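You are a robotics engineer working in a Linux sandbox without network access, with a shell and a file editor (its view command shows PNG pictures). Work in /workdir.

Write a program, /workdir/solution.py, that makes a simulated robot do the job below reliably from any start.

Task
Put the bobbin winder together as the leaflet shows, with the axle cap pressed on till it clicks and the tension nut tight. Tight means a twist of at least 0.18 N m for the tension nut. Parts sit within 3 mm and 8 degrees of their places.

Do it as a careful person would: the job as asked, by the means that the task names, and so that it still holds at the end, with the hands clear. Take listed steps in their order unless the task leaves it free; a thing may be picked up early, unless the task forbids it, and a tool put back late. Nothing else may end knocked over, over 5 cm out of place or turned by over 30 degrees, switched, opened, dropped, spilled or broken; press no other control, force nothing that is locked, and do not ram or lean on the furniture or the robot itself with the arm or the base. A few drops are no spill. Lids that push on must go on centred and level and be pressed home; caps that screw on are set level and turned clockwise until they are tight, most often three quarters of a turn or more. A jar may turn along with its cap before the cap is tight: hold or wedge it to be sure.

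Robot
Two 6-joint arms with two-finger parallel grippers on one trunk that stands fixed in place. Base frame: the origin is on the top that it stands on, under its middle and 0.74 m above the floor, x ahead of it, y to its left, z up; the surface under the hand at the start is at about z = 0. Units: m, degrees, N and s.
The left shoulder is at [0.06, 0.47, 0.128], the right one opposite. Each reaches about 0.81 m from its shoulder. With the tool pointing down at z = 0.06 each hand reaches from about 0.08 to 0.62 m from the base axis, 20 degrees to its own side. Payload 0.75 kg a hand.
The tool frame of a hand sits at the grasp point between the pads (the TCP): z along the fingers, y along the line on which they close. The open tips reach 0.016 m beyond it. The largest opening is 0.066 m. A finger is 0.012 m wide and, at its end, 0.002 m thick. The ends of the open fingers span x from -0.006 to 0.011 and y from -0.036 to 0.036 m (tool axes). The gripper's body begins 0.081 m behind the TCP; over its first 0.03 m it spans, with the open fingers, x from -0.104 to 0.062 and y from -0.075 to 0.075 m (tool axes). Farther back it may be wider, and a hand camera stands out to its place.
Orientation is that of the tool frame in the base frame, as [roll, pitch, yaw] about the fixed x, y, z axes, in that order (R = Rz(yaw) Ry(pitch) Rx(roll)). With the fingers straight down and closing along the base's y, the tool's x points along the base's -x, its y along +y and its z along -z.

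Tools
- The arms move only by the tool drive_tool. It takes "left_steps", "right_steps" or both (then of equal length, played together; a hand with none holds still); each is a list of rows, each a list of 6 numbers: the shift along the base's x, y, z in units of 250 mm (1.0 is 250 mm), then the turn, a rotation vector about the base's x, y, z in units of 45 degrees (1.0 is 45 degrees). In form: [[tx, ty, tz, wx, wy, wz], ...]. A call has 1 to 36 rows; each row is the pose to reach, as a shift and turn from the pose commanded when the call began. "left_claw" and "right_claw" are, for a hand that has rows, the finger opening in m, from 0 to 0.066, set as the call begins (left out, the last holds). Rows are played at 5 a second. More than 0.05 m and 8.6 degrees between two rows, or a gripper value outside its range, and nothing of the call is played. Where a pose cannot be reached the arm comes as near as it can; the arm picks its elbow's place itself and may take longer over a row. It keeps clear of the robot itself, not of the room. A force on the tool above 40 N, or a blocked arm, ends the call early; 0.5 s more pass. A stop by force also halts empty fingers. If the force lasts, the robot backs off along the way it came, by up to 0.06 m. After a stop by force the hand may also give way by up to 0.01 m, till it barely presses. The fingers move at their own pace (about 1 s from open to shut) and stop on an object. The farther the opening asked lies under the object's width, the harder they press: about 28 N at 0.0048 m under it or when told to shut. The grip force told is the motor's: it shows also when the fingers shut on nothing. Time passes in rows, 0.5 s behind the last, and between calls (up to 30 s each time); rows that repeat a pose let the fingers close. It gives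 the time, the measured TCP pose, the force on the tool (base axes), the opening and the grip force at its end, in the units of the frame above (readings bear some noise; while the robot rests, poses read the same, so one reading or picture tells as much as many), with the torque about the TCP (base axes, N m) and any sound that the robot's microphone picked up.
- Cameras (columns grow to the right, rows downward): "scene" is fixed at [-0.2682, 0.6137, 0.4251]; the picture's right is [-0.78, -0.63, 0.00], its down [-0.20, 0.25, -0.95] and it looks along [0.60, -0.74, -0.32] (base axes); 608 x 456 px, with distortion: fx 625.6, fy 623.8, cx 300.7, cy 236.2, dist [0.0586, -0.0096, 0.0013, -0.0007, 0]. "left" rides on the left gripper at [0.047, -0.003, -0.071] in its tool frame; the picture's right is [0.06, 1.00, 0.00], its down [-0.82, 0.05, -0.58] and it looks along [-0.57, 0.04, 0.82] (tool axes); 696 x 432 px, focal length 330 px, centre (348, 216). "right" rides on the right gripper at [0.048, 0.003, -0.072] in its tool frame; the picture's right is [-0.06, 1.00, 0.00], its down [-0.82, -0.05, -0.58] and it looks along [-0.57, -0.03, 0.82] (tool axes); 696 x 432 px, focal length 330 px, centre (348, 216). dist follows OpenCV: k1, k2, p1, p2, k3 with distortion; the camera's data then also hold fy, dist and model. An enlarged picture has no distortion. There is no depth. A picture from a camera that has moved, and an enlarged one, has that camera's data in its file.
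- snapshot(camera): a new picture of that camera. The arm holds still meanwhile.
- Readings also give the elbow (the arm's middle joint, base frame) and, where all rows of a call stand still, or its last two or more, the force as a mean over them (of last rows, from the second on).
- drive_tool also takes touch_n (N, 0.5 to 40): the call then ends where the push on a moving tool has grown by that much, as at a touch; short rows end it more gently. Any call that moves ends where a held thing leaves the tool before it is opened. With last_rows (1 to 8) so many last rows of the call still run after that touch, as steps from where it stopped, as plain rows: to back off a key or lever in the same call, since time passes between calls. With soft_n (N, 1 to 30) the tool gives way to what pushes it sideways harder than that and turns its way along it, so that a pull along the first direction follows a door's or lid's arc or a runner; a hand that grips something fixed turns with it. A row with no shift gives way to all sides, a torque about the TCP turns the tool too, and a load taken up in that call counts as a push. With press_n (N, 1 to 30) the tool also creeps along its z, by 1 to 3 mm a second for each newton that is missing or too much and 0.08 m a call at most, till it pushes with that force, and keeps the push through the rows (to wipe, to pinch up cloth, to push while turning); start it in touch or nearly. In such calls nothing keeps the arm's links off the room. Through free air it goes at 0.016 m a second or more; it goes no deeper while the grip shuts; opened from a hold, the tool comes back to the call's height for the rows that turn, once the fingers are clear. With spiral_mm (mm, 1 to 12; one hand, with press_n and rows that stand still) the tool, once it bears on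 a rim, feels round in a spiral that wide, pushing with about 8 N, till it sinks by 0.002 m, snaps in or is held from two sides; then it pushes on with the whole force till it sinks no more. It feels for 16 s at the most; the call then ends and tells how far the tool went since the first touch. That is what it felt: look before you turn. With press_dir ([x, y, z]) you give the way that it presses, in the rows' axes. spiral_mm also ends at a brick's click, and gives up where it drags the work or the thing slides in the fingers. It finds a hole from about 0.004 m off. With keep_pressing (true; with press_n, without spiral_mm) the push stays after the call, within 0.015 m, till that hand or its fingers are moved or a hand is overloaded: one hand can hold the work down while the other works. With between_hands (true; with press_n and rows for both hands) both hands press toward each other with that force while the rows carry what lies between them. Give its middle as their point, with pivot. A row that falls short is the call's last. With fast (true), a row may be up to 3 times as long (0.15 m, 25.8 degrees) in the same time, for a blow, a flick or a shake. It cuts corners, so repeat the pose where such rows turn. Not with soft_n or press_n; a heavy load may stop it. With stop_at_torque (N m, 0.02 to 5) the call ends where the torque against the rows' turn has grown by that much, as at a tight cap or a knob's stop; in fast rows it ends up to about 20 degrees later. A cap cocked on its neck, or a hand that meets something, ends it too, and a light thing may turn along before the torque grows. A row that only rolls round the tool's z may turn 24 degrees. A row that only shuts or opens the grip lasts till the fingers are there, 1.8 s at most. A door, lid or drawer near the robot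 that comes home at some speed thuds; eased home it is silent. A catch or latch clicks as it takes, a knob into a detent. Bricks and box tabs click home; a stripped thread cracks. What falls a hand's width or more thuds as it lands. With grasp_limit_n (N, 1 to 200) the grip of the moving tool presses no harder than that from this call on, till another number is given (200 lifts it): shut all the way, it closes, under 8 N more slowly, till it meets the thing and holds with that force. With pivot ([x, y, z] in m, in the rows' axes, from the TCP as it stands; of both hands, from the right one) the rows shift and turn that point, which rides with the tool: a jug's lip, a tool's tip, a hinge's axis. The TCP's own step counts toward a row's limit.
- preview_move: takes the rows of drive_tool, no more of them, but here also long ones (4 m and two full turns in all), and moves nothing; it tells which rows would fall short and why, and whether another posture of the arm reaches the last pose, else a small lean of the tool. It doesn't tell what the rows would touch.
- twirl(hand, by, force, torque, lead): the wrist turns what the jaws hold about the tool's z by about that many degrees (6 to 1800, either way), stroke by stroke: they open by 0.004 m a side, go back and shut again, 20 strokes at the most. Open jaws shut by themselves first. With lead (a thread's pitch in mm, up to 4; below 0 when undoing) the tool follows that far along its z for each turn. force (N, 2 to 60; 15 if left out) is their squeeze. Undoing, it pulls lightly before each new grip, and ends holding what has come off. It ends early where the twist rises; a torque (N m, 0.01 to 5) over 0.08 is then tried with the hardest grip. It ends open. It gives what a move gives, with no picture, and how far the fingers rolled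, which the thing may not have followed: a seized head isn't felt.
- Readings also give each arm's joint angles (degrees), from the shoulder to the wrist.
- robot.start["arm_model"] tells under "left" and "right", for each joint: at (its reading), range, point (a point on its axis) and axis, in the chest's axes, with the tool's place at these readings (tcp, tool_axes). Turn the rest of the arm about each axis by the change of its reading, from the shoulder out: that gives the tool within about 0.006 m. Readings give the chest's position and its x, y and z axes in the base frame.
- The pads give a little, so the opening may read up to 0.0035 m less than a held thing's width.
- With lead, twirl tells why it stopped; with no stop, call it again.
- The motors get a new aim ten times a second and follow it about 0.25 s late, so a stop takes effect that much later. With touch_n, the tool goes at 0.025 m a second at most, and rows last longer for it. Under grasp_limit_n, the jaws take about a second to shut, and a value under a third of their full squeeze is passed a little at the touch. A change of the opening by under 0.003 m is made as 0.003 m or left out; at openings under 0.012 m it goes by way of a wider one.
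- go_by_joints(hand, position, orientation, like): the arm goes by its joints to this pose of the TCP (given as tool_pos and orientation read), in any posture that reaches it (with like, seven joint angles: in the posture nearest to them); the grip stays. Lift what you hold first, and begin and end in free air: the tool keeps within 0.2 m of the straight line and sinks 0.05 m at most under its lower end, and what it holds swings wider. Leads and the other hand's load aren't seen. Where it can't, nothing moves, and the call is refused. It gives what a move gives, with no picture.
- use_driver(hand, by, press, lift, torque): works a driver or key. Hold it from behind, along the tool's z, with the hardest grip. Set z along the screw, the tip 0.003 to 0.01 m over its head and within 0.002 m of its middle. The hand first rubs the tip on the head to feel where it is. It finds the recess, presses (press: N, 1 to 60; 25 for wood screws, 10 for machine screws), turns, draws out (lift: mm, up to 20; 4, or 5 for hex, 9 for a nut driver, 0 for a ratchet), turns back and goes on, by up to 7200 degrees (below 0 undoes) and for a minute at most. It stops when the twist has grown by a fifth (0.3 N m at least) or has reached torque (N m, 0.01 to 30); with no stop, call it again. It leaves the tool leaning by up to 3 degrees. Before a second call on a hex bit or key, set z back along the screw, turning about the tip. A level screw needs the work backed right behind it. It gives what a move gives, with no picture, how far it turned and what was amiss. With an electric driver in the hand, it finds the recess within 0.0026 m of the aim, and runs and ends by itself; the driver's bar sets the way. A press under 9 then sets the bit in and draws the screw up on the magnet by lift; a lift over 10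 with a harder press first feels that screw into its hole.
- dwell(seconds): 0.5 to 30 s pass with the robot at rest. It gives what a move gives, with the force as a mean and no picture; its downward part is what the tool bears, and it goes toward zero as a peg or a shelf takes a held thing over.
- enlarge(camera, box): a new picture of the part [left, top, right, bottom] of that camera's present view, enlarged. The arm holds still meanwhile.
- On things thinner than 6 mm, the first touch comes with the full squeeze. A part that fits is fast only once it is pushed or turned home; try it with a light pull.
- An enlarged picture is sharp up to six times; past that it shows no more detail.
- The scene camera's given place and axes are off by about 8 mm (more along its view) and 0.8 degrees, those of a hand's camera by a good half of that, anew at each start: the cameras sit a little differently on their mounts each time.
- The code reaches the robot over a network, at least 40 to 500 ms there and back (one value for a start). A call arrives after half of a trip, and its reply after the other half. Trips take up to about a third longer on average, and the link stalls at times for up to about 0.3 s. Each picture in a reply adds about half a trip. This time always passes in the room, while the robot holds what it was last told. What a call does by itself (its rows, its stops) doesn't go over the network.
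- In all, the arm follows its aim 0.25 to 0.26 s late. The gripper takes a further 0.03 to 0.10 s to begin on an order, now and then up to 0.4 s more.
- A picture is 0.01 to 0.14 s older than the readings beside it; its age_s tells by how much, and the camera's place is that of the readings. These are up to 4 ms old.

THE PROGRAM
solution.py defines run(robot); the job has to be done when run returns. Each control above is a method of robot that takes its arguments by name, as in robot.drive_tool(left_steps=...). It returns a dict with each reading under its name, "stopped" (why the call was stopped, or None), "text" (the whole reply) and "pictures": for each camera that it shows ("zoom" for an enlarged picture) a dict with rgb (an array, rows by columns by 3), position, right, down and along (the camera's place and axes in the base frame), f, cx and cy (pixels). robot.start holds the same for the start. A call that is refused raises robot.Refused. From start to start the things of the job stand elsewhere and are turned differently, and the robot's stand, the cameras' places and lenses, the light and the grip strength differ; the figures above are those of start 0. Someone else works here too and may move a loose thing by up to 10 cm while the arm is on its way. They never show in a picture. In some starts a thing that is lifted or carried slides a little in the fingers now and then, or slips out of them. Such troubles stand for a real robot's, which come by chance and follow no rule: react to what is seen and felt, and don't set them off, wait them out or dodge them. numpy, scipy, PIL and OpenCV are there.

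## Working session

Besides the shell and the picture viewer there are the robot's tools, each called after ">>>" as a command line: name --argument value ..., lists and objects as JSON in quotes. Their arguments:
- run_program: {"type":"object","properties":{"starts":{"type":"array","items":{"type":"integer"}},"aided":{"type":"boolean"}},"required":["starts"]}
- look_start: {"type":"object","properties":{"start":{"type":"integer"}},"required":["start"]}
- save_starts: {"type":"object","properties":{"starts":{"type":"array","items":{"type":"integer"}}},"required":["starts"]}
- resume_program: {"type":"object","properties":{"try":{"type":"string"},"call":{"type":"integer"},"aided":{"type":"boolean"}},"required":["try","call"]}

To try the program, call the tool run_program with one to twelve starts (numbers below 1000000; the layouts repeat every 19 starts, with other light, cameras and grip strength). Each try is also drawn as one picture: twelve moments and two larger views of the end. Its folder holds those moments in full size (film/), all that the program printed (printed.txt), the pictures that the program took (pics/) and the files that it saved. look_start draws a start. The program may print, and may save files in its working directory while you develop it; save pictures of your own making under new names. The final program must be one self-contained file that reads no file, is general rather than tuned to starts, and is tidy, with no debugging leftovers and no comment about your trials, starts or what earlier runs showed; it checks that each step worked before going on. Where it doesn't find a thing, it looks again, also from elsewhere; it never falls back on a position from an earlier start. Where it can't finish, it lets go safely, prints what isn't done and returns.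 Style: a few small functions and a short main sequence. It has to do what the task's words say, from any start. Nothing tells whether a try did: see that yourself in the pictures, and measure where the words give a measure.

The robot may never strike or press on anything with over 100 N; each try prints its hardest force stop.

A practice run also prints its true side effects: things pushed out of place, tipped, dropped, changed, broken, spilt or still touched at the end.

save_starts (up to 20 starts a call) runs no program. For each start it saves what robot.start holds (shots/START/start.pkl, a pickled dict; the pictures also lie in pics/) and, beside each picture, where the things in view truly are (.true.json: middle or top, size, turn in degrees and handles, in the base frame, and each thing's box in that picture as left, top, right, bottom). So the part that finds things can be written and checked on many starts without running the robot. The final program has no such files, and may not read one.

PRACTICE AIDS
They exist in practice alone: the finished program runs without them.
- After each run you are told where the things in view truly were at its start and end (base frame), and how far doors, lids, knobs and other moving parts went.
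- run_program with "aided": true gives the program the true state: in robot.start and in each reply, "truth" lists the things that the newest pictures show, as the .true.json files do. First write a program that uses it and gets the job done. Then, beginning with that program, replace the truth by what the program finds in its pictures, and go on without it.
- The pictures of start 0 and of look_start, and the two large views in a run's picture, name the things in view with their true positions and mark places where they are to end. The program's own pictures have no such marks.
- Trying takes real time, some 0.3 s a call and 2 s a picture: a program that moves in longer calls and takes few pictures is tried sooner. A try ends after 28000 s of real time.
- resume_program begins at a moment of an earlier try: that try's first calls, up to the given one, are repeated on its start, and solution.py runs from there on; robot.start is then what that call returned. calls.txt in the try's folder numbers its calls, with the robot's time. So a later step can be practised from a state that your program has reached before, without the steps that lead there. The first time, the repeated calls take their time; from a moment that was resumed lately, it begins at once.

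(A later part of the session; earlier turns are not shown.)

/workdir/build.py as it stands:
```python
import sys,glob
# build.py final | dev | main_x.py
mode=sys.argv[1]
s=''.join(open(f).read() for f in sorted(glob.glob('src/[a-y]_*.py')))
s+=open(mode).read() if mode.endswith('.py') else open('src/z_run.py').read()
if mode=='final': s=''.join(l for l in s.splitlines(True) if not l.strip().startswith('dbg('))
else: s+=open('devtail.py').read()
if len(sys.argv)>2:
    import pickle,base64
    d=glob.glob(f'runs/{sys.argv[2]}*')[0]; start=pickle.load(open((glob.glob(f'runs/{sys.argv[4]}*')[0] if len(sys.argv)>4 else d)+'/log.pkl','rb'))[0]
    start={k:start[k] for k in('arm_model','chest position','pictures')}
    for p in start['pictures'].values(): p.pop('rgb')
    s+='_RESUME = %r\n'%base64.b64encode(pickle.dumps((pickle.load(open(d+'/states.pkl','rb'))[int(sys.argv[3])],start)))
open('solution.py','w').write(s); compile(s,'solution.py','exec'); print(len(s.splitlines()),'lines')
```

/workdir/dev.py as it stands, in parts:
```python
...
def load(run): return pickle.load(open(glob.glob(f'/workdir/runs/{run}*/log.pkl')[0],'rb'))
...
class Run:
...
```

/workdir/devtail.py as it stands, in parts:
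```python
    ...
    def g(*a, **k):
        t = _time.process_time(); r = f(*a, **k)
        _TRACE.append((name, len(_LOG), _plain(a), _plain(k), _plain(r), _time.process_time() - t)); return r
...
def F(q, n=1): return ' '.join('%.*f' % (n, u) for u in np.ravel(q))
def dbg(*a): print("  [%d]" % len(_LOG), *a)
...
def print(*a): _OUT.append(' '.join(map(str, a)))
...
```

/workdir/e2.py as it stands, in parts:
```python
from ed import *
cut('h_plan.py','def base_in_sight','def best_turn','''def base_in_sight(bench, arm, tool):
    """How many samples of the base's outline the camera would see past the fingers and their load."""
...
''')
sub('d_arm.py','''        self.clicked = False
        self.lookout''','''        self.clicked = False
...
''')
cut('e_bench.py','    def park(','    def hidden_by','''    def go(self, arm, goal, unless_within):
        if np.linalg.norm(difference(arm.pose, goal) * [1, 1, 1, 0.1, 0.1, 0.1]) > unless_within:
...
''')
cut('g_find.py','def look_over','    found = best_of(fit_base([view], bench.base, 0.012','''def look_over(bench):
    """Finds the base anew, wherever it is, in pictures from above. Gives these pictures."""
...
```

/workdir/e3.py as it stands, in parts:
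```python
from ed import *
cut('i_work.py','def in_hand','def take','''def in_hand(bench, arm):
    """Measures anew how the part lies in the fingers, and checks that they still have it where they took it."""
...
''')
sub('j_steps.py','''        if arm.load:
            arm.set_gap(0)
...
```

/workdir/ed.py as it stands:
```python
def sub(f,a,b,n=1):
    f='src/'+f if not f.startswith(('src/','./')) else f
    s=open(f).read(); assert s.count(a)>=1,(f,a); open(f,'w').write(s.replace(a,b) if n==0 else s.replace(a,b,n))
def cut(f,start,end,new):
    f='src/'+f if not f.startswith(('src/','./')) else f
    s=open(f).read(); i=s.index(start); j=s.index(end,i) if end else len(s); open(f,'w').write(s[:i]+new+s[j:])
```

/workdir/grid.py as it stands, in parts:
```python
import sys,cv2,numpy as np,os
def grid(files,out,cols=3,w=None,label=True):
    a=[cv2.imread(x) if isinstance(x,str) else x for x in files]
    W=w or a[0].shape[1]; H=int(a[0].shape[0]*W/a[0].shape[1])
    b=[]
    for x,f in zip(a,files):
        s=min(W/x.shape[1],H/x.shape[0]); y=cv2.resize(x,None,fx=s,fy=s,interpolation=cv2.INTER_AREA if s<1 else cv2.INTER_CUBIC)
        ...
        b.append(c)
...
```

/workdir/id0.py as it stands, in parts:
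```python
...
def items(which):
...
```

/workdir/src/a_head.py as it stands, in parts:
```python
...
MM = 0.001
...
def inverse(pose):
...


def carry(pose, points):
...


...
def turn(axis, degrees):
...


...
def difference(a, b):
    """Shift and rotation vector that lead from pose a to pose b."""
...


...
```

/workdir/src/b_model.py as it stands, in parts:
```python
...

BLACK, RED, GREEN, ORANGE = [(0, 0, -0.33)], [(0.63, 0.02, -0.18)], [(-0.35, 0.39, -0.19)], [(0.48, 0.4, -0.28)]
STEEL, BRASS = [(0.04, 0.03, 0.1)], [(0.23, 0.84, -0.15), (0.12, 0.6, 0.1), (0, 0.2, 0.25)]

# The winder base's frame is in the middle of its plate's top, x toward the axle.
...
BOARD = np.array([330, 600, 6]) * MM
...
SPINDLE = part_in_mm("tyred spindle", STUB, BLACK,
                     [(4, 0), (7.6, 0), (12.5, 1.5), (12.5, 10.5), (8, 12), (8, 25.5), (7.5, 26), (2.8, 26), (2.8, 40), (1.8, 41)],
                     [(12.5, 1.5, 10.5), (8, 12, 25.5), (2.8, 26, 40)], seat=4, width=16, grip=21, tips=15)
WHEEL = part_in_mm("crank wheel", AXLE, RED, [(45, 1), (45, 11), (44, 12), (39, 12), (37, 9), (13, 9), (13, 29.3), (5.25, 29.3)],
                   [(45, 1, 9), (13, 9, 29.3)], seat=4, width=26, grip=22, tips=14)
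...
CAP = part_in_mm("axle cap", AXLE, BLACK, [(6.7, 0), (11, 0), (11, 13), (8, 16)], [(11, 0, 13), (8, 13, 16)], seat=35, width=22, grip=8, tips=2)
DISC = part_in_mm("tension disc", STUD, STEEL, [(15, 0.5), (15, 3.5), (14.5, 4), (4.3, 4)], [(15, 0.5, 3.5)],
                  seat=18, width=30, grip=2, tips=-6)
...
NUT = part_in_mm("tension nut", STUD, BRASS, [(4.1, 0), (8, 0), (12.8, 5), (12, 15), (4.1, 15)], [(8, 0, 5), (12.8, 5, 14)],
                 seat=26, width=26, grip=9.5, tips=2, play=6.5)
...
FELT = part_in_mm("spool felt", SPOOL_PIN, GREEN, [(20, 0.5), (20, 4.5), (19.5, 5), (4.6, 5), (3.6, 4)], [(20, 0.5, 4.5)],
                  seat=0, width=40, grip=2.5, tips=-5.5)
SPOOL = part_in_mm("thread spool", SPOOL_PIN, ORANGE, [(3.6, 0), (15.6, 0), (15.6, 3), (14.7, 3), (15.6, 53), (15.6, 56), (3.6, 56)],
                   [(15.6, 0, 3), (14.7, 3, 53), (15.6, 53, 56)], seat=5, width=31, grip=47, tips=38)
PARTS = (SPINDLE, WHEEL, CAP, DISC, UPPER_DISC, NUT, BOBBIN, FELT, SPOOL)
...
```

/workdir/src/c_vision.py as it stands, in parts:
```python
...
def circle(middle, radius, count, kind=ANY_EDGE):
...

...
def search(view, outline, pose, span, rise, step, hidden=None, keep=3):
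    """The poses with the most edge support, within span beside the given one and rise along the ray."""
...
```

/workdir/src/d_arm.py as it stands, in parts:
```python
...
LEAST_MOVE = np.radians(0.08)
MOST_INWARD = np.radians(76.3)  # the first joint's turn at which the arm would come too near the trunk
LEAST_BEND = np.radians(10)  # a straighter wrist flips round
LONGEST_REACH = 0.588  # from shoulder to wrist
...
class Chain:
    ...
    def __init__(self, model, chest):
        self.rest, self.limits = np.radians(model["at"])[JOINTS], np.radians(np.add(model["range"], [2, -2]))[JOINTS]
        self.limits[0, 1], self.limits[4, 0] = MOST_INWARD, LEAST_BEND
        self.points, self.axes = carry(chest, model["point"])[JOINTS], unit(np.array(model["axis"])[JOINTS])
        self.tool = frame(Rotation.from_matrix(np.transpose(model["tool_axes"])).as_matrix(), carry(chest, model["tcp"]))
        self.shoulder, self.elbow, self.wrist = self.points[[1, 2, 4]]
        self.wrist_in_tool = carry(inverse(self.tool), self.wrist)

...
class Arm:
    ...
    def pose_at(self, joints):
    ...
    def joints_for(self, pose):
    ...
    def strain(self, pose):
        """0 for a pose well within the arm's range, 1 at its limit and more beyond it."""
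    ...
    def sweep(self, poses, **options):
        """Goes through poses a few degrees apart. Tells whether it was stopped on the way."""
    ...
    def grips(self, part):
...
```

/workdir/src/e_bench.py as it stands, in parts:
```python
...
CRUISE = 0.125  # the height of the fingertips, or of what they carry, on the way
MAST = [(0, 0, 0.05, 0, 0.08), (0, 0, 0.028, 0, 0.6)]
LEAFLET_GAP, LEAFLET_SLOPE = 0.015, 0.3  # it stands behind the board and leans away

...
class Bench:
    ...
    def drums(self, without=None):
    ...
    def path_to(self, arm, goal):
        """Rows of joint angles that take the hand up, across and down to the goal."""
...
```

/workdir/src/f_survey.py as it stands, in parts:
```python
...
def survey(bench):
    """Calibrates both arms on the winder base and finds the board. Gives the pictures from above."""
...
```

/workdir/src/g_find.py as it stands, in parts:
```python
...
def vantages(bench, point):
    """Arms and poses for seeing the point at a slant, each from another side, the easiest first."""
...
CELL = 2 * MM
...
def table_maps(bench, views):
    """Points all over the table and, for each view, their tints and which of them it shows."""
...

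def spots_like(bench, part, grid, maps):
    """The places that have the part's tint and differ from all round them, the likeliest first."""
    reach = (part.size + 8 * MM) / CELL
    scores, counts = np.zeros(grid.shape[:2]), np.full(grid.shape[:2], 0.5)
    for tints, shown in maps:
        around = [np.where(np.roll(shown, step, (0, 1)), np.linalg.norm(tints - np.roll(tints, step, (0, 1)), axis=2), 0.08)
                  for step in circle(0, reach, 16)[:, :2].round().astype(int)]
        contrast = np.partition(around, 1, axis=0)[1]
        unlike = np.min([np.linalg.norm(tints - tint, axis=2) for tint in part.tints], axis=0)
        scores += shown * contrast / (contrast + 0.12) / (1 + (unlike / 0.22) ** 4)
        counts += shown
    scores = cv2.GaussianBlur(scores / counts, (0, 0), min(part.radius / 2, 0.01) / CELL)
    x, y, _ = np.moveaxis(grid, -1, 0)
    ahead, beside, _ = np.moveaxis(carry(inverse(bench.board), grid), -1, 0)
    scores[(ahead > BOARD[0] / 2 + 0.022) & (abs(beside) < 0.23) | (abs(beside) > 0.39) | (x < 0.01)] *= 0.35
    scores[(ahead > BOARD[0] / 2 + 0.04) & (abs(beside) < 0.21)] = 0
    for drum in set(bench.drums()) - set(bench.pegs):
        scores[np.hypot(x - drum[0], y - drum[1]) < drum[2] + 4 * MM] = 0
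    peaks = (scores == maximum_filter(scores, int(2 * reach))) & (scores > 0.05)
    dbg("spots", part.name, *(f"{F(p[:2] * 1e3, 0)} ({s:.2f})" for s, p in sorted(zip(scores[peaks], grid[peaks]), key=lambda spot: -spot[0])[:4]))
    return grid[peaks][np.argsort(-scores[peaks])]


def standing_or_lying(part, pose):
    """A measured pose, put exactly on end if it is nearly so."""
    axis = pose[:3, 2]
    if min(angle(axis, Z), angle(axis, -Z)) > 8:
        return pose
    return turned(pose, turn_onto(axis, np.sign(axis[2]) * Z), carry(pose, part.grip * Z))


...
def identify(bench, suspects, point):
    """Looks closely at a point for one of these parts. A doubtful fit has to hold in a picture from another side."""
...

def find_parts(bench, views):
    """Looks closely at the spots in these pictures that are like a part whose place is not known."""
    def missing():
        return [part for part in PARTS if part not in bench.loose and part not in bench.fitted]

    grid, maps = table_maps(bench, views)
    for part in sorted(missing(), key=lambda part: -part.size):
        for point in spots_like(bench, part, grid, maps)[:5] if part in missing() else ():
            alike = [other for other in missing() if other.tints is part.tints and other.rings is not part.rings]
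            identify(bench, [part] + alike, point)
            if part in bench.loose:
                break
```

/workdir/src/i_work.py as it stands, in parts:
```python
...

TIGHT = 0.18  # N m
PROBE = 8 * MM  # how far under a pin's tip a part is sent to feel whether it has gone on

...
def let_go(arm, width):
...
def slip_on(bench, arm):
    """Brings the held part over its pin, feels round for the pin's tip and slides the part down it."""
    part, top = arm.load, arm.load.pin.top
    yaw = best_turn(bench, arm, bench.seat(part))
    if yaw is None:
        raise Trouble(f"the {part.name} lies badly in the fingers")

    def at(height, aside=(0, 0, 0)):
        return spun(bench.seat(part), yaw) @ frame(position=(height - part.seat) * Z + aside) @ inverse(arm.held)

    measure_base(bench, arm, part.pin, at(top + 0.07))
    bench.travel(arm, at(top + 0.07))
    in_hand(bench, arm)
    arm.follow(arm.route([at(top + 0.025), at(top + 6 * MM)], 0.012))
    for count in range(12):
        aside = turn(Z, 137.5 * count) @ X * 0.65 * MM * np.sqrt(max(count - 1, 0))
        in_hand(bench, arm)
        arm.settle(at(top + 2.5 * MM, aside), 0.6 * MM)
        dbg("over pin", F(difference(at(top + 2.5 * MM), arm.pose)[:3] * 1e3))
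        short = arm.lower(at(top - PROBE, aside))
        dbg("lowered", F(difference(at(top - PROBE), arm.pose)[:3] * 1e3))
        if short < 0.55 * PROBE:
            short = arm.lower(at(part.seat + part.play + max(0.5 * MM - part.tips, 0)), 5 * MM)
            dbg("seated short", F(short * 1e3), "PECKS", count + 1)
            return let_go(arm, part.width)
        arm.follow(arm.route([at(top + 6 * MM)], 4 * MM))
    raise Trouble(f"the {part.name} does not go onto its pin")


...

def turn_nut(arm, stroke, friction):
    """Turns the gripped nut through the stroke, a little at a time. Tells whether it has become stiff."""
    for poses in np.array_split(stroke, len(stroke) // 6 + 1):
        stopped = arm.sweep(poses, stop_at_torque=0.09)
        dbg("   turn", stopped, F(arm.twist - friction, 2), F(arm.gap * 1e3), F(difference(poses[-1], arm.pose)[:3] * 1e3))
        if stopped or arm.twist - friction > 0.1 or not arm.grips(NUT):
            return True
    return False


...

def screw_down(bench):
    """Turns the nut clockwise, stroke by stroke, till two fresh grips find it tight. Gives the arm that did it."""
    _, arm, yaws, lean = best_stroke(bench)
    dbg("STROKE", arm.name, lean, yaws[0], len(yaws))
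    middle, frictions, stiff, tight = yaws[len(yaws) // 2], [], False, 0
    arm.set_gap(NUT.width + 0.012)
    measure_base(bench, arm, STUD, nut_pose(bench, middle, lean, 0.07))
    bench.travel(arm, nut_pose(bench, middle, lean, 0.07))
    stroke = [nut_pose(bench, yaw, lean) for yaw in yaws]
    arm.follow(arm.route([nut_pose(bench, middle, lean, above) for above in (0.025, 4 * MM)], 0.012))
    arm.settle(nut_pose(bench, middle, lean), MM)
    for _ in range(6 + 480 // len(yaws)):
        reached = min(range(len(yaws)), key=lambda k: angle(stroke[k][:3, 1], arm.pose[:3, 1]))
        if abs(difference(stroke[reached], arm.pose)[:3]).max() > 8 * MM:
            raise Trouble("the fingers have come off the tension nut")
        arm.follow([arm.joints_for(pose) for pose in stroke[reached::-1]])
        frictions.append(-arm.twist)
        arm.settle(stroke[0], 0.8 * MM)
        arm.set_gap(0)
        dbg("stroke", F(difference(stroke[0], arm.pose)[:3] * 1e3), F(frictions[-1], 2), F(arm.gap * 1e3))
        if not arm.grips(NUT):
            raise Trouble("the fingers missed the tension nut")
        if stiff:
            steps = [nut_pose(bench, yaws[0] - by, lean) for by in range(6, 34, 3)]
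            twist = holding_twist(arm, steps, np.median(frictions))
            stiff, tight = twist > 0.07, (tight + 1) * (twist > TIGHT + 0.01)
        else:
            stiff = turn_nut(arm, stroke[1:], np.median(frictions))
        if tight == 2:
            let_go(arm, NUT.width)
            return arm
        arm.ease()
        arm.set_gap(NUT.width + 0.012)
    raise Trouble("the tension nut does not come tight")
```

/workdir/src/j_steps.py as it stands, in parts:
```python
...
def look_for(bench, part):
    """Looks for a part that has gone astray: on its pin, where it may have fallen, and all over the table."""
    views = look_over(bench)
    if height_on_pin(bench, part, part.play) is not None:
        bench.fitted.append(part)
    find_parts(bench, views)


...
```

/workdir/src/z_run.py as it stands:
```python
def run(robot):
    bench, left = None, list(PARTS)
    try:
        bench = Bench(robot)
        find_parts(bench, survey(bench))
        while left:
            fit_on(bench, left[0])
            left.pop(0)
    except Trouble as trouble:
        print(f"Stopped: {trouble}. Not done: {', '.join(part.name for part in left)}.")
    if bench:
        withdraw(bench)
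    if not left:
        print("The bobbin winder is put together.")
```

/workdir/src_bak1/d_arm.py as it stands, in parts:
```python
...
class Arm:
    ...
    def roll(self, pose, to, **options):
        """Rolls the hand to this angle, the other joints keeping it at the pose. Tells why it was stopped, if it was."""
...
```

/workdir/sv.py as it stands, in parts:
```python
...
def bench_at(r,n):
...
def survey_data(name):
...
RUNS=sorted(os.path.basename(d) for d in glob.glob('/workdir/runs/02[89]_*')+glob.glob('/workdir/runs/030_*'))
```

View /workdir/v/a.png

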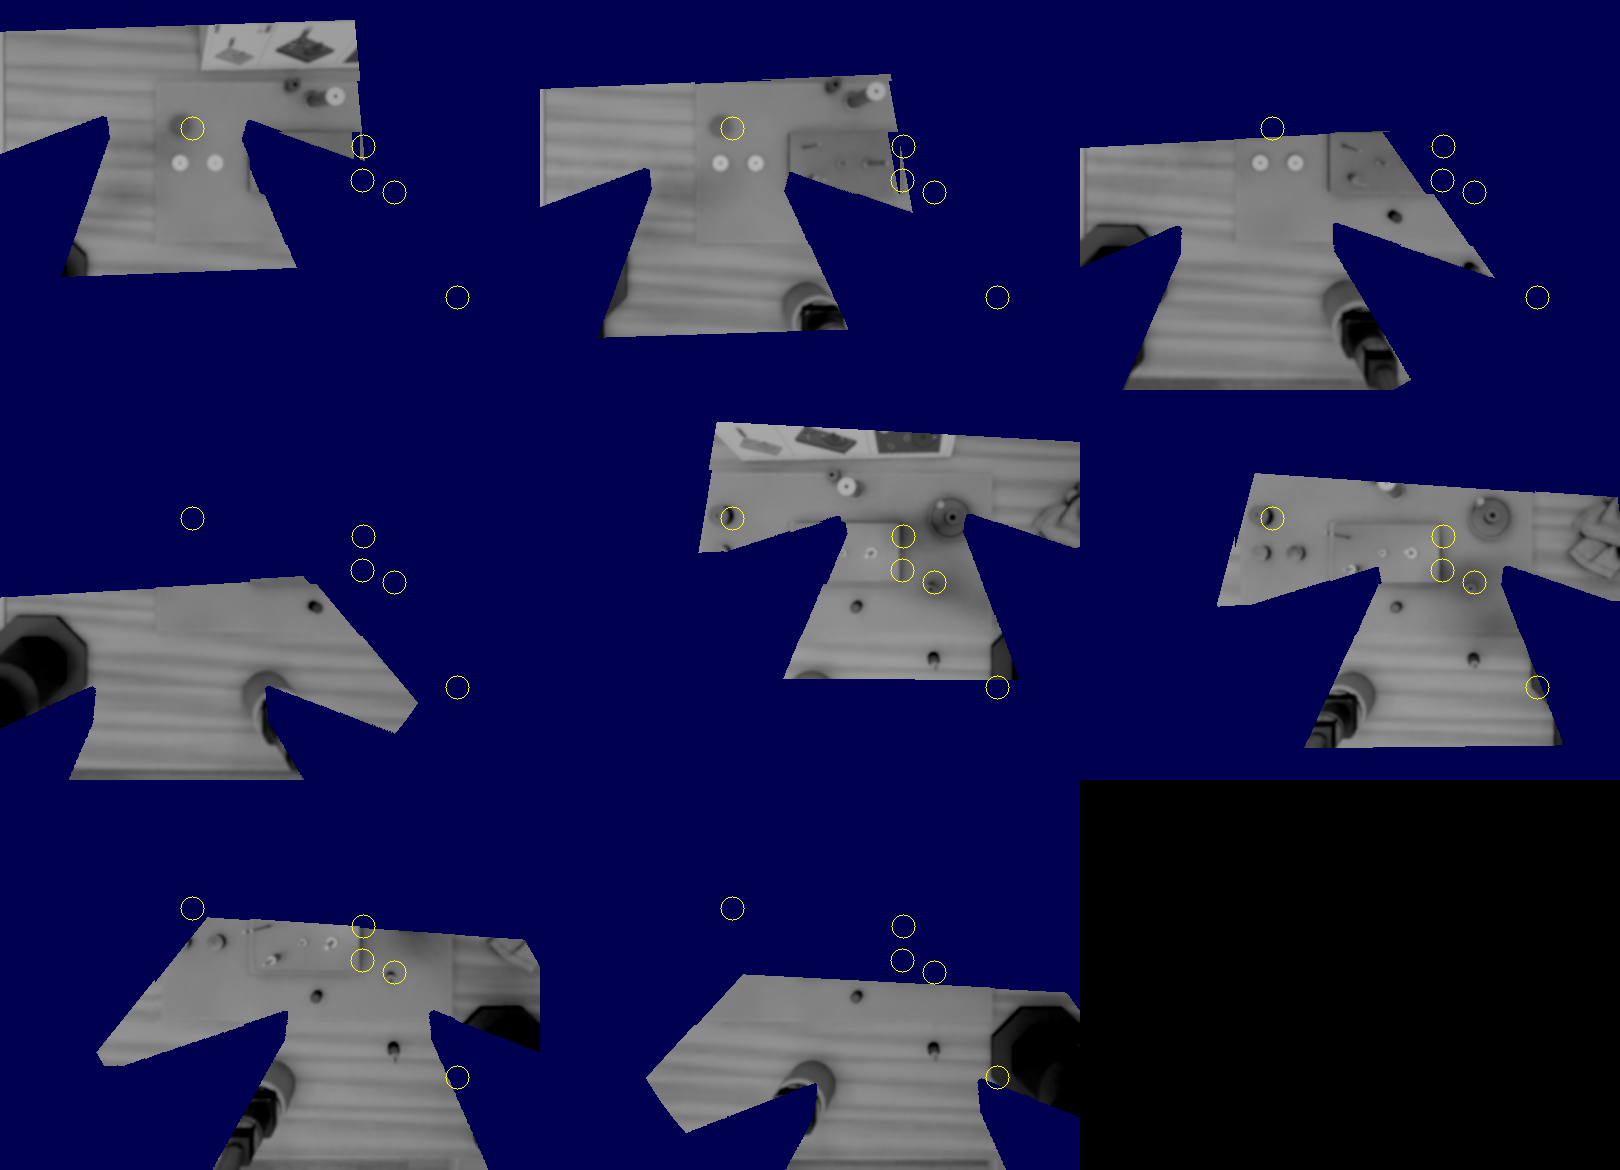

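```bash
cd /workdir && cat > det4.py <<'E'
from sv import *
import sys,time,re
ALL=RUNS+sorted(os.path.basename(d) for d in glob.glob('/workdir/runs/03[34]_*'))
def data(n):
    r,b,views,T=survey_data(n); views=views[:4]+views[7:11]
    if T:
        sh=b.base[:3,3]-T['winder base']['centre']; C=[(t['name'].split()[-1],(np.array(t['centre'])+sh)[:2]) for t in T.values()]
    elif n.endswith('83'): C=[(k,np.array(v)*1e-3) for k,v in dict(wheel=(363,-283),spindle=(77,-250),bobbin=(222,-242),disc=(292,178),felt=(367,178),spool=(416,-91),cap=(183,-94),nut=(447,-48)).items()]+[('disc',np.array([.292,.108]))]
    else:
        C={}
        for l in open(r.dir+'/dbg.txt'):
            m=re.search(r'FOUND ([a-z ]+) (\S+) (\S+) \S+ tilt',l)
            if m: C.setdefault(m[1],(m[1].split()[-1],np.array([float(m[2]),float(m[3])])*1e-3))
        C=list(C.values())
    return b,views,C
def variants(part,tints,ring,contrast):
    out=[]
    un=np.min([np.linalg.norm(tints-t,axis=2) for t in part.tints],axis=0)
    out.append(contrast/(contrast+.12)/(1+(un/.22)**4))
    um=np.min([np.linalg.norm(tints-t-m*(ring-t)*[1,1,0],axis=2) for t in part.tints for m in(0,.45)],axis=0)
    out.append(contrast/(contrast+.12)/(1+(um/.22)**4))
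    k=.6*np.linalg.norm(part.tints[0])
    out.append((contrast/(contrast+k))**2/(1+(um/.22)**4))
    out.append((contrast/(contrast+.2))**2/(1+(um/.22)**4))
    out.append(contrast/(1+(um/.22)**4))
    out.append(contrast/(1+(um/.18)**4))
    return out
res=[]
for n in ALL[int(sys.argv[1])::2]:
    b,views,C=data(n); g,maps=table_maps(b,views); x,y,_=np.moveaxis(g,-1,0); ahead,beside,_=np.moveaxis(carry(inverse(b.board),g),-1,0)
    W=np.where((ahead > BOARD[0] / 2 + 0.022) & (abs(beside) < 0.23) | (abs(beside) > 0.39) | (x < 0.01),.35,1); W[(ahead > BOARD[0] / 2 + 0.04) & (abs(beside) < 0.21)] = 0
    for d in b.drums(): W[np.hypot(x-d[0],y-d[1])<d[2]+4*MM]=0
    for part in (WHEEL,SPOOL,SPINDLE,FELT,DISC,NUT,CAP):
        reach=(part.size+8*MM)/CELL; S=0; cnt=.5
        for tints,shown in maps:
            tints=tints.astype(np.float32); steps=circle(0,reach,16)[:,:2].round().astype(int)
            around=[np.where(np.roll(shown,s,(0,1)),np.linalg.norm(tints-np.roll(tints,s,(0,1)),axis=2),.08) for s in steps]
            ring=cv2.GaussianBlur(tints*shown[...,None],(0,0),reach)/(cv2.GaussianBlur(shown.astype(np.float32),(0,0),reach)[...,None]+1e-6)
            S=S+np.array(variants(part,tints,ring,np.partition(around,1,axis=0)[1]))*shown; cnt=cnt+shown
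        names={p.name.split()[-1] for p in PARTS if p.tints is part.tints}; cs=[(k,c) for k,c in C if k in names]; row=[]
        for s in S:
            s=cv2.GaussianBlur(s/cnt,(0,0),min(part.radius/2,.01)/CELL)*W; pk=(s==maximum_filter(s,int(2*reach)))&(s>1e-3); P=g[pk][:,:2]; v=s[pk]
            d=np.array([np.linalg.norm(P-c,axis=1) for k,c in cs]); true=(d<max(.02,part.size*.75)); false=v[~true.any(0)]
            row.append([(k,v[t].max() if t.any() else 0,false.max(initial=0),int((false>v[t].max(initial=0)).sum())) for (k,c),t in zip(cs,true)])
        res.append((n,part.name,row))
pickle.dump(res,open(f'v/det{sys.argv[1]}.pkl','wb'))
E
cat > det5.py <<'E'
import pickle,numpy as np
R=pickle.load(open('v/det0.pkl','rb'))+pickle.load(open('v/det1.pkl','rb'))
for part in dict.fromkeys(r[1] for r in R):
    for k in range(len(R[0][2])):
        E=[(e,r[0]) for r in R if r[1]==part for e in r[2][k] if e[0]==part.split()[-1] or e[0]=='bobbin']
        ratio=np.array([e[1]/max(e[2],1e-3) for e,_ in E]); rank=np.array([e[3] for e,_ in E])
        print(part,k,'ratio min/5%%/med %.2f %.2f %.2f'%(ratio.min(),*np.percentile(ratio,[5,50])),'ranks',np.bincount(rank),'min true %.2f'%min(e[1] for e,_ in E),'max false %.2f'%max(e[2] for e,_ in E),E[ratio.argmin()][1])
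E
time (python3 det4.py 0 & python3 det4.py 1; wait); python3 det5.py
```

```text
crank wheel 0 ratio min/5%/med 1.39 5.59 11.03 ranks [47] min true 0.18 max false 0.19 029_start34
crank wheel 1 ratio min/5%/med 1.36 2.20 3.30 ranks [47] min true 0.26 max false 0.24 029_start34
crank wheel 2 ratio min/5%/med 0.00 0.68 3.95 ranks [42  3  0  0  0  0  0  0  0  0  0  0  0  0  0  0  0  0  0  0  0  1  0  0
  0  0  0  1] min true 0.00 max false 0.09 030_start45
crank wheel 3 ratio min/5%/med 0.00 0.92 3.73 ranks [43  3  0  0  0  0  0  0  0  0  0  0  0  0  0  0  0  0  0  0  0  0  0  1] min true 0.00 max false 0.15 028_start20
crank wheel 4 ratio min/5%/med 0.71 1.01 3.88 ranks [44  3] min true 0.07 max false 0.15 029_start34
crank wheel 5 ratio min/5%/med 0.92 1.01 5.56 ranks [44  3] min true 0.06 max false 0.11 029_start34
thread spool 0 ratio min/5%/med 1.72 2.07 2.53 ranks [47] min true 0.21 max false 0.17 034_start75
thread spool 1 ratio min/5%/med 1.18 1.22 1.62 ranks [47] min true 0.26 max false 0.31 033_start71
thread spool 2 ratio min/5%/med 1.07 1.28 2.56 ranks [47] min true 0.04 max false 0.07 034_start75
thread spool 3 ratio min/5%/med 1.12 1.30 2.11 ranks [47] min true 0.09 max false 0.13 028_start21
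thread spool 4 ratio min/5%/med 1.13 1.41 2.50 ranks [47] min true 0.08 max false 0.12 034_start75
thread spool 5 ratio min/5%/med 1.38 1.62 3.01 ranks [47] min true 0.07 max false 0.09 034_start75
tyred spindle 0 ratio min/5%/med 0.70 0.86 1.75 ranks [43  1  0  0  0  0  1  1  1] min true 0.15 max false 0.32 030_start45
tyred spindle 1 ratio min/5%/med 0.95 1.16 1.73 ranks [46  1] min true 0.23 max false 0.34 028_start19
tyred spindle 2 ratio min/5%/med 0.87 1.21 2.75 ranks [46  1] min true 0.07 max false 0.11 028_start19
tyred spindle 3 ratio min/5%/med 0.87 1.21 2.75 ranks [46  0  1] min true 0.07 max false 0.10 028_start19
tyred spindle 4 ratio min/5%/med 0.92 1.28 2.84 ranks [46  1] min true 0.07 max false 0.09 028_start19
tyred spindle 5 ratio min/5%/med 0.88 1.20 2.93 ranks [46  0  1] min true 0.05 max false 0.08 028_start19
spool felt 0 ratio min/5%/med 12.26 13.36 15.47 ranks [47] min true 0.31 max false 0.03 034_start72
spool felt 1 ratio min/5%/med 3.38 3.45 3.84 ranks [47] min true 0.34 max false 0.12 034_start74
spool felt 2 ratio min/5%/med 5.04 5.27 6.47 ranks [47] min true 0.07 max false 0.02 030_start52
spool felt 3 ratio min/5%/med 4.51 5.11 6.31 ranks [47] min true 0.13 max false 0.03 034_start74
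spool felt 4 ratio min/5%/med 4.62 5.16 6.32 ranks [47] min true 0.12 max false 0.03 034_start74
spool felt 5 ratio min/5%/med 7.56 8.12 10.28 ranks [47] min true 0.10 max false 0.02 034_start74
tension disc 0 ratio min/5%/med 0.72 1.01 1.32 ranks [89  4  0  0  1] min true 0.19 max false 0.29 029_start31
tension disc 1 ratio min/5%/med 0.72 0.89 1.20 ranks [84  7  2  0  0  0  1] min true 0.19 max false 0.29 029_start31
tension disc 2 ratio min/5%/med 0.66 0.90 1.23 ranks [85  4  2  2  0  1] min true 0.15 max false 0.24 029_start31
tension disc 3 ratio min/5%/med 0.55 0.79 1.21 ranks [71 14  6  1  1  1] min true 0.05 max false 0.10 029_start31
tension disc 4 ratio min/5%/med 0.58 0.83 1.22 ranks [76 14  2  1  0  0  1] min true 0.04 max false 0.09 029_start31
tension disc 5 ratio min/5%/med 0.61 0.84 1.28 ranks [84  6  2  1  0  0  0  1] min true 0.04 max false 0.07 029_start31
tension nut 0 ratio min/5%/med 0.94 1.68 2.42 ranks [93  1] min true 0.17 max false 0.26 028_start30
tension nut 1 ratio min/5%/med 0.68 1.25 1.76 ranks [93  0  1] min true 0.21 max false 0.33 028_start30
tension nut 2 ratio min/5%/med 0.25 1.33 3.28 ranks [91  2  0  1] min true 0.01 max false 0.06 030_start38
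tension nut 3 ratio min/5%/med 0.43 1.24 2.48 ranks [92  0  2] min true 0.06 max false 0.16 030_start38
tension nut 4 ratio min/5%/med 0.47 1.39 3.05 ranks [92  1  1] min true 0.05 max false 0.13 030_start38
tension nut 5 ratio min/5%/med 0.54 1.45 3.37 ranks [91  1  2] min true 0.05 max false 0.11 030_start38
axle cap 0 ratio min/5%/med 1.60 1.70 2.32 ranks [47] min true 0.35 max false 0.25 034_start74
axle cap 1 ratio min/5%/med 1.53 1.73 2.17 ranks [47] min true 0.36 max false 0.28 034_start74
axle cap 2 ratio min/5%/med 1.60 1.77 2.71 ranks [47] min true 0.12 max false 0.11 034_start74
axle cap 3 ratio min/5%/med 1.60 1.77 2.71 ranks [47] min true 0.11 max false 0.11 034_start74
axle cap 4 ratio min/5%/med 1.66 1.79 2.80 ranks [47] min true 0.10 max false 0.09 034_start74
axle cap 5 ratio min/5%/med 1.76 2.06 3.01 ranks [47] min true 0.09 max false 0.08 030_start52
real	3m54.351s
user	7m25.321s
sys	0m6.656s
```

```bash
cd /workdir && cat > t12.py <<'E'
from sv import *
r=Run('034_start83'); b=bench_at(r,64); arm=b.arms[1]
for a,v in islice(vantages(b,np.array([.024,-.376,.01])),3):
    print(a.name,F(v[:3,3]*1e3),F(np.degrees(a.joints_for(v))),a.strain(v))
V=list(islice(vantages(b,np.array([.024,-.376,.01])),3))
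for a,v in V[1:2]:
    p=b.path_to(a,v)
    for j in p[:50:2]: print(F(np.degrees(j),0),F(a.pose_at(j)[:3,3]*1e3,0),'%.1f'%a.strain(a.pose_at(j)))
print(np.degrees(arm.chain.limits).T)
E
python3 t12.py; python3 - <<'E'
import pickle,glob,numpy as np
st,log,tr=pickle.load(open('/workdir/runs/034_start83/log.pkl','rb')); print(len(log)); 
for c in log[62:66]: print(c[0],[k for k in c[1]],c[2]['text'][:150].replace('\n',' ') if c[0]=='drive_tool' else '')
E
```

```text
right   87.3 -344.5  106.9   53.1   -8.9  137.0   14.6   94.8   18.1 0
right   19.7 -419.1  121.9 -129.1  -61.2  156.6  -20.8  108.0  -41.2 0
    53    -13    134     14    101     21     89   -346    134 0.2
    54     -2    123     15    102     22    119   -297    135 0.0
    55      7    111     16    104     24    149   -248    135 0.0
    55     17     96     17    108     26    179   -199    136 0.0
    56     27     80     18    114     28    210   -149    137 0.0
    56     40     58     19    123     32    240   -100    137 1.1
    56     36     64     19    116     40    240   -100    137 0.0
    55     31     69     20    109     49    240   -100    137 0.0
    55     27     74     20    102     58    240   -100    137 0.0
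    54     23     80     20     95     67    240   -100    137 0.0
    54     19     85     20     88     76    240   -100    137 0.0
    54     15     90     21     81     85    240   -100    137 0.0
    54     11     96     21     74     94    240   -100    137 0.0
    54      8    101     22     67    103    240   -100    137 0.0
    55      4    106     22     59    113    240   -100    137 0.0
    56      1    110     22     52    123    240   -100    137 0.0
    57     -2    115     23     44    133    240   -100    137 0.0
    64    -10    122      3     45    148    212   -140    137 0.0
    70    -15    125     -7     54    157    185   -180    137 0.6
    73    -18    126     -7     64    158    159   -214    137 1.1
    73    -18    126     -2     70    155    140   -227    137 1.1
    69    -17    126      6     71    149    131   -227    137 1.0
    63    -18    127     14     67    141    139   -217    137 1.0
    51    -19    130     22     61    127    180   -217    137 1.1
  -129    -62    154    -21    111    -42     20   -419    137 0.0
[[-173.  -102.     4.  -173.    10.  -173. ]
 [  76.3   68.   176.   173.   124.   173. ]]
67
enlarge ['camera', 'box'] 
drive_tool ['right_steps', 'right_claw'] clock: 200.8 left_tool_pos: [0.2979, 0.3618, 0.2663] left_orientation: [178.6, 0.7, 90.0] left_ft_force: [0.5, -0.7, 0.6] left_wrist_torque: [-0.01, -
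drive_tool ['right_steps'] clock: 208.6 left_tool_pos: [0.2979, 0.3618, 0.2663] left_orientation: [178.6, 0.7, 90.0] left_ft_force: [-0.6, 0.3, 0.2] left_wrist_torque: [0.02, 0.
drive_tool ['right_steps'] clock: 216.1 left_tool_pos: [0.2979, 0.3618, 0.2663] left_orientation: [178.6, 0.7, 90.0] left_ft_force: [0.1, -0.7, -0.5] left_wrist_torque: [0.0, 0.
```

```bash
cd /workdir && cat > e4.py <<'E'
from ed import *
sub('b_model.py','''BLACK, RED, GREEN, ORANGE = [(0, 0, -0.33)], [(0.63, 0.02, -0.18)], [(-0.35, 0.39, -0.19)], [(0.48, 0.4, -0.28)]
STEEL, BRASS = [(0.04, 0.03, 0.1)], [(0.23, 0.84, -0.15), (0.12, 0.6, 0.1), (0, 0.2, 0.25)]
''','''RED, GREEN, ORANGE = [(0.63, 0.02, -0.18)], [(-0.35, 0.39, -0.19)], [(0.48, 0.4, -0.28)]
BLACK, STEEL = [(0, 0, -0.33), (0.2, 0.24, -0.33)], [(0.04, 0.03, 0.1)]
BRASS = [(0.23, 0.84, -0.15), (0.12, 0.6, 0.1), (0, 0.2, 0.25)]
''')
sub('d_arm.py','''MOST_INWARD = np.radians(76.3)  # the first joint's turn at which the arm would come too near the trunk
''','''SWING = np.radians([-20, 76.3])  # the first joint's room between the wall and the trunk
''')
sub('d_arm.py','self.limits[0, 1], self.limits[4, 0] = MOST_INWARD, LEAST_BEND','self.limits[0], self.limits[4, 0] = SWING, LEAST_BEND')
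sub('e_bench.py','''MAST = [(0, 0, 0.05, 0, 0.08), (0, 0, 0.028, 0, 0.6)]
''','''ROBOT = [(0, 0, 0.05, 0, 0.08), (0, 0, 0.028, 0, 0.6),  # the trunk, and the feet and turrets of the arms
         *((0.06, y, radius, 0, top) for y in (0.47, -0.47) for radius, top in ((0.085, 0.02), (0.06, 0.18)))]
''')
sub('e_bench.py','MAST','ROBOT',0); sub('h_plan.py','MAST','ROBOT',0)
cut('g_find.py','def find_parts',None,'''def find_parts(bench, views, most):
    """For each part whose place is not known, looks closely at so many spots in these pictures that are like it."""
    def missing():
        return [part for part in PARTS if part not in bench.loose and part not in bench.fitted]

    grid, maps = table_maps(bench, views)
    for part in sorted(missing(), key=lambda part: -part.size):
        for point in spots_like(bench, part, grid, maps)[:most] if part in missing() else ():
            alike = [other for other in missing() if other.tints is part.tints and other.rings is not part.rings]
            with suppress(Trouble):
                identify(bench, [part] + alike, point)
            if part in bench.loose:
                break
''')
sub('j_steps.py','find_parts(bench, views)','find_parts(bench, views, 12)')
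sub('z_run.py','find_parts(bench, survey(bench))','find_parts(bench, survey(bench), 7)')
sub('i_work.py','''    for count in range(12):
        aside = turn(Z, 137.5 * count) @ X * 0.65 * MM''','''    for count in range(14):
        aside = turn(Z, 137.5 * count) @ X * 0.78 * MM''')
cut('i_work.py','def turn_nut','def screw_down','''def turn_nut(arm, stroke, frictions):
    """Turns the gripped nut through the stroke, noting what the wrist's friction takes. Tells whether it gets stiff."""
    for poses in np.array_split(stroke, len(stroke) // 6 + 1):
        stopped = arm.sweep(poses, stop_at_torque=0.09)
        dbg("   turn", stopped, F(arm.twist - np.median(frictions), 2), F(arm.gap * 1e3), F(difference(poses[-1], arm.pose)[:3] * 1e3))
        if stopped or arm.twist - np.median(frictions) > 0.13 or not arm.grips(NUT):
            return True
        frictions.append(arm.twist)
    return False


def holding_twist(arm, steps, friction):
    """Turns the gripped nut on in small steps till it is well past the mark. Gives the most twist that it bore."""
    most = 0.0
    for pose in steps:
        arm.sweep([pose])
        dbg("   twist", F(arm.twist - friction, 2), F(arm.gap * 1e3), F(difference(pose, arm.pose)[:3] * 1e3))
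        most = max(most, arm.twist - friction)
        if most > TIGHT + MARGIN or not arm.grips(NUT):
            break
    return most


''')
sub('i_work.py','''TIGHT = 0.18  # N m
''','''TIGHT, MARGIN = 0.18, 0.07  # N m; the margin is for the unsteady friction of the wrist
''')
sub('i_work.py','till two fresh grips find it tight','till two or more fresh grips find it tight')
sub('i_work.py','stiff, tight = yaws[len(yaws) // 2], [], False, 0','stiff, excess = yaws[len(yaws) // 2], [], False, 0.0')
sub('i_work.py','range(6 + 480 // len(yaws))','range(14 + 400 // len(yaws))')
cut('i_work.py','''            stiff, tight = twist''','''            let_go(arm, NUT.width)''','''            stiff, excess = twist > 0.13, excess + np.clip(twist - TIGHT, 0, MARGIN)
        else:
            stiff, excess = turn_nut(arm, stroke[1:], frictions), 0.0
        if excess > 1.9 * MARGIN:
''')
E
python3 e4.py; sed -n '/^def screw_down/,$p' src/i_work.py; grep -h "\[\|trying" runs/034_start74/dbg.txt | grep -A14 "TROUBLE the right arm was" | cut -c1-170; grep -B6 -A6 "TROUBLE" runs/034_start81/dbg.txt | cut -c1-150
```

```text
def screw_down(bench):
    """Turns the nut clockwise, stroke by stroke, till two or more fresh grips find it tight. Gives the arm that did it."""
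    _, arm, yaws, lean = best_stroke(bench)
    dbg("STROKE", arm.name, lean, yaws[0], len(yaws))
    middle, frictions, stiff, excess = yaws[len(yaws) // 2], [], False, 0.0
    arm.set_gap(NUT.width + 0.012)
    measure_base(bench, arm, STUD, nut_pose(bench, middle, lean, 0.07))
    bench.travel(arm, nut_pose(bench, middle, lean, 0.07))
    stroke = [nut_pose(bench, yaw, lean) for yaw in yaws]
    arm.follow(arm.route([nut_pose(bench, middle, lean, above) for above in (0.025, 4 * MM)], 0.012))
    arm.settle(nut_pose(bench, middle, lean), MM)
    for _ in range(14 + 400 // len(yaws)):
        reached = min(range(len(yaws)), key=lambda k: angle(stroke[k][:3, 1], arm.pose[:3, 1]))
        if abs(difference(stroke[reached], arm.pose)[:3]).max() > 8 * MM:
            raise Trouble("the fingers have come off the tension nut")
        arm.follow([arm.joints_for(pose) for pose in stroke[reached::-1]])
        frictions.append(-arm.twist)
        arm.settle(stroke[0], 0.8 * MM)
        arm.set_gap(0)
        dbg("stroke", F(difference(stroke[0], arm.pose)[:3] * 1e3), F(frictions[-1], 2), F(arm.gap * 1e3))
        if not arm.grips(NUT):
            raise Trouble("the fingers missed the tension nut")
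        if stiff:
            steps = [nut_pose(bench, yaws[0] - by, lean) for by in range(6, 34, 3)]
            twist = holding_twist(arm, steps, np.median(frictions))
            stiff, excess = twist > 0.13, excess + np.clip(twist - TIGHT, 0, MARGIN)
        else:
            stiff, excess = turn_nut(arm, stroke[1:], frictions), 0.0
        if excess > 1.9 * MARGIN:
            let_go(arm, NUT.width)
            return arm
        arm.ease()
        arm.set_gap(NUT.width + 0.012)
    raise Trouble("the tension nut does not come tight")
  [136] TROUBLE the right arm was stopped: stopped in row 6 (right hand): the held thing left the tool; the commanded pose is now the measured one
  [158] look over 0.8 -1.7 2.8 -0.47 0.59 0.02 0.94 191
  [162] base moved 0.0 -0.9 1.1 -0.13 -0.19 -0.24 share 0.97 332 sd 0.06 0.12 0.10 sight 181
  [163] measure crank wheel moved 7.4 -1.5 2.7 tilt 2.0 share 0.08 46
  [167] base moved 0.7 0.2 -0.7 0.19 -0.19 0.13 share 0.95 320 sd 0.07 0.04 0.08 sight 212
  [168] measure crank wheel moved 5.3 -0.3 3.7 tilt 0.4 share 0.10 61
  [168] spots crank wheel 262 -262 (0.22)
  [171] identify 262 -262 new sure
  [174] identify 262 -262 new eel/0/0.85 sure eel/0/463
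  [174] FOUND crank wheel 292.6 -261.2 20.8 tilt 0.0
  [174] PLAN crank wheel ('right', np.int64(210), 0, '0.2')
  [178] measure crank wheel moved 0.9 -0.6 0.3 tilt 0.1 share 0.85 406
  [180] measure crank wheel moved -0.2 -0.0 -0.1 tilt 0.1 share 0.88 380
  [181] at grasp -0.5 0.2 -0.7
  [184] measure crank wheel moved 0.0 0.2 -0.1 tilt 0.4 share 0.85 293
  [426] measure spool felt moved 0.1 0.4 0.4 tilt 0.3 share 0.88 235
  [428] measure spool felt moved 0.1 -0.5 0.1 tilt 0.3 share 0.82 218
  [430] at grasp 0.5 0.5 -1.2
  [433] measure spool felt moved -0.6 0.6 0.3 tilt 0.3 share 0.78 140
  [433] in hand 3.5 -0.0 10.9 axis -34.4 0.1 gap 37.8
the spool felt lies badly in the fingers; trying again
  [433] TROUBLE the spool felt lies badly in the fingers
  [435] measure spool felt moved -0.9 0.8 0.4 tilt 0.5 share 0.74 133
  [435] in hand 3.5 0.0 10.6 axis -34.1 -0.0 gap 37.8
  [435] SET DOWN spool felt 293.4 18.2 13.5 tilt 0.1 lean 34.0
  [445] identify 293 18 new elt/0/0.87 sure elt/0/218
  [445] FOUND spool felt 291.8 21.7 9.6 tilt 0.0
  [445] PLAN spool felt ('right', np.int64(60), 0, '0.0')
```

```bash
cd /workdir && cat > det6.py <<'E'
import sys; sys.argv=sys.argv[:2]
exec(open('det4.py').read().split('def variants')[0])
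import dev,inspect
src=open('src/g_find.py').read(); src=src[src.index('def spots_like'):src.index('def standing_or')]
exec(src.replace('def spots_like','def spots2').replace('min(part.radius / 2, 0.01)','part.radius / 2'))
for n in ALL[int(sys.argv[1])::2]:
    b,views,C=data(n); g,maps=table_maps(b,views); o=''
    c=[c for k,c in C if k=='wheel'][0]
    for f in spots_like,spots2: o+=' %.0f'%(np.linalg.norm(f(b,WHEEL,g,maps)[0][:2]-c)*1e3)
    c=[c for k,c in C if k=='spindle'][0]; d=np.linalg.norm(spots_like(b,SPINDLE,g,maps)[:,:2]-c,axis=1)
    print(o.strip().replace(' ','>')+'/r%d'%d.argmin(),end=' ',flush=True)
E
(python3 det6.py 0 > v/p1.txt & python3 det6.py 1 > v/p2.txt; wait); cat v/p1.txt v/p2.txt
```

```text
10>4/r5 10>1/r0 7>3/r1 25>8/r0 25>12/r1 6>5/r0 3>2/r2 23>13/r0 30>17/r1 20>12/r1 29>9/r1 4>3/r0 7>3/r1 27>10/r1 21>3/r1 18>10/r1 4>4/r0 20>10/r1 29>18/r1 15>8/r1 6>2/r0 34>17/r1 25>12/r0 26>15/r1 30>4/r1 35>18/r1 28>12/r1 15>11/r1 23>4/r1 23>13/r1 10>10/r1 28>18/r1 12>6/r1 5>2/r1 7>1/r0 33>15/r1 27>13/r1 23>14/r1 23>7/r1 8>5/r6 24>11/r1 28>17/r1 10>4/r1 24>9/r1 4>3/r0 11>1/r1 27>8/r1 
```

```bash
cd /workdir && python3 - <<'E'
from ed import *
sub('g_find.py','min(part.radius / 2, 0.01) / CELL','part.radius / 2 / CELL')
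E
python3 build.py dev
```

```text
1717 lines
```

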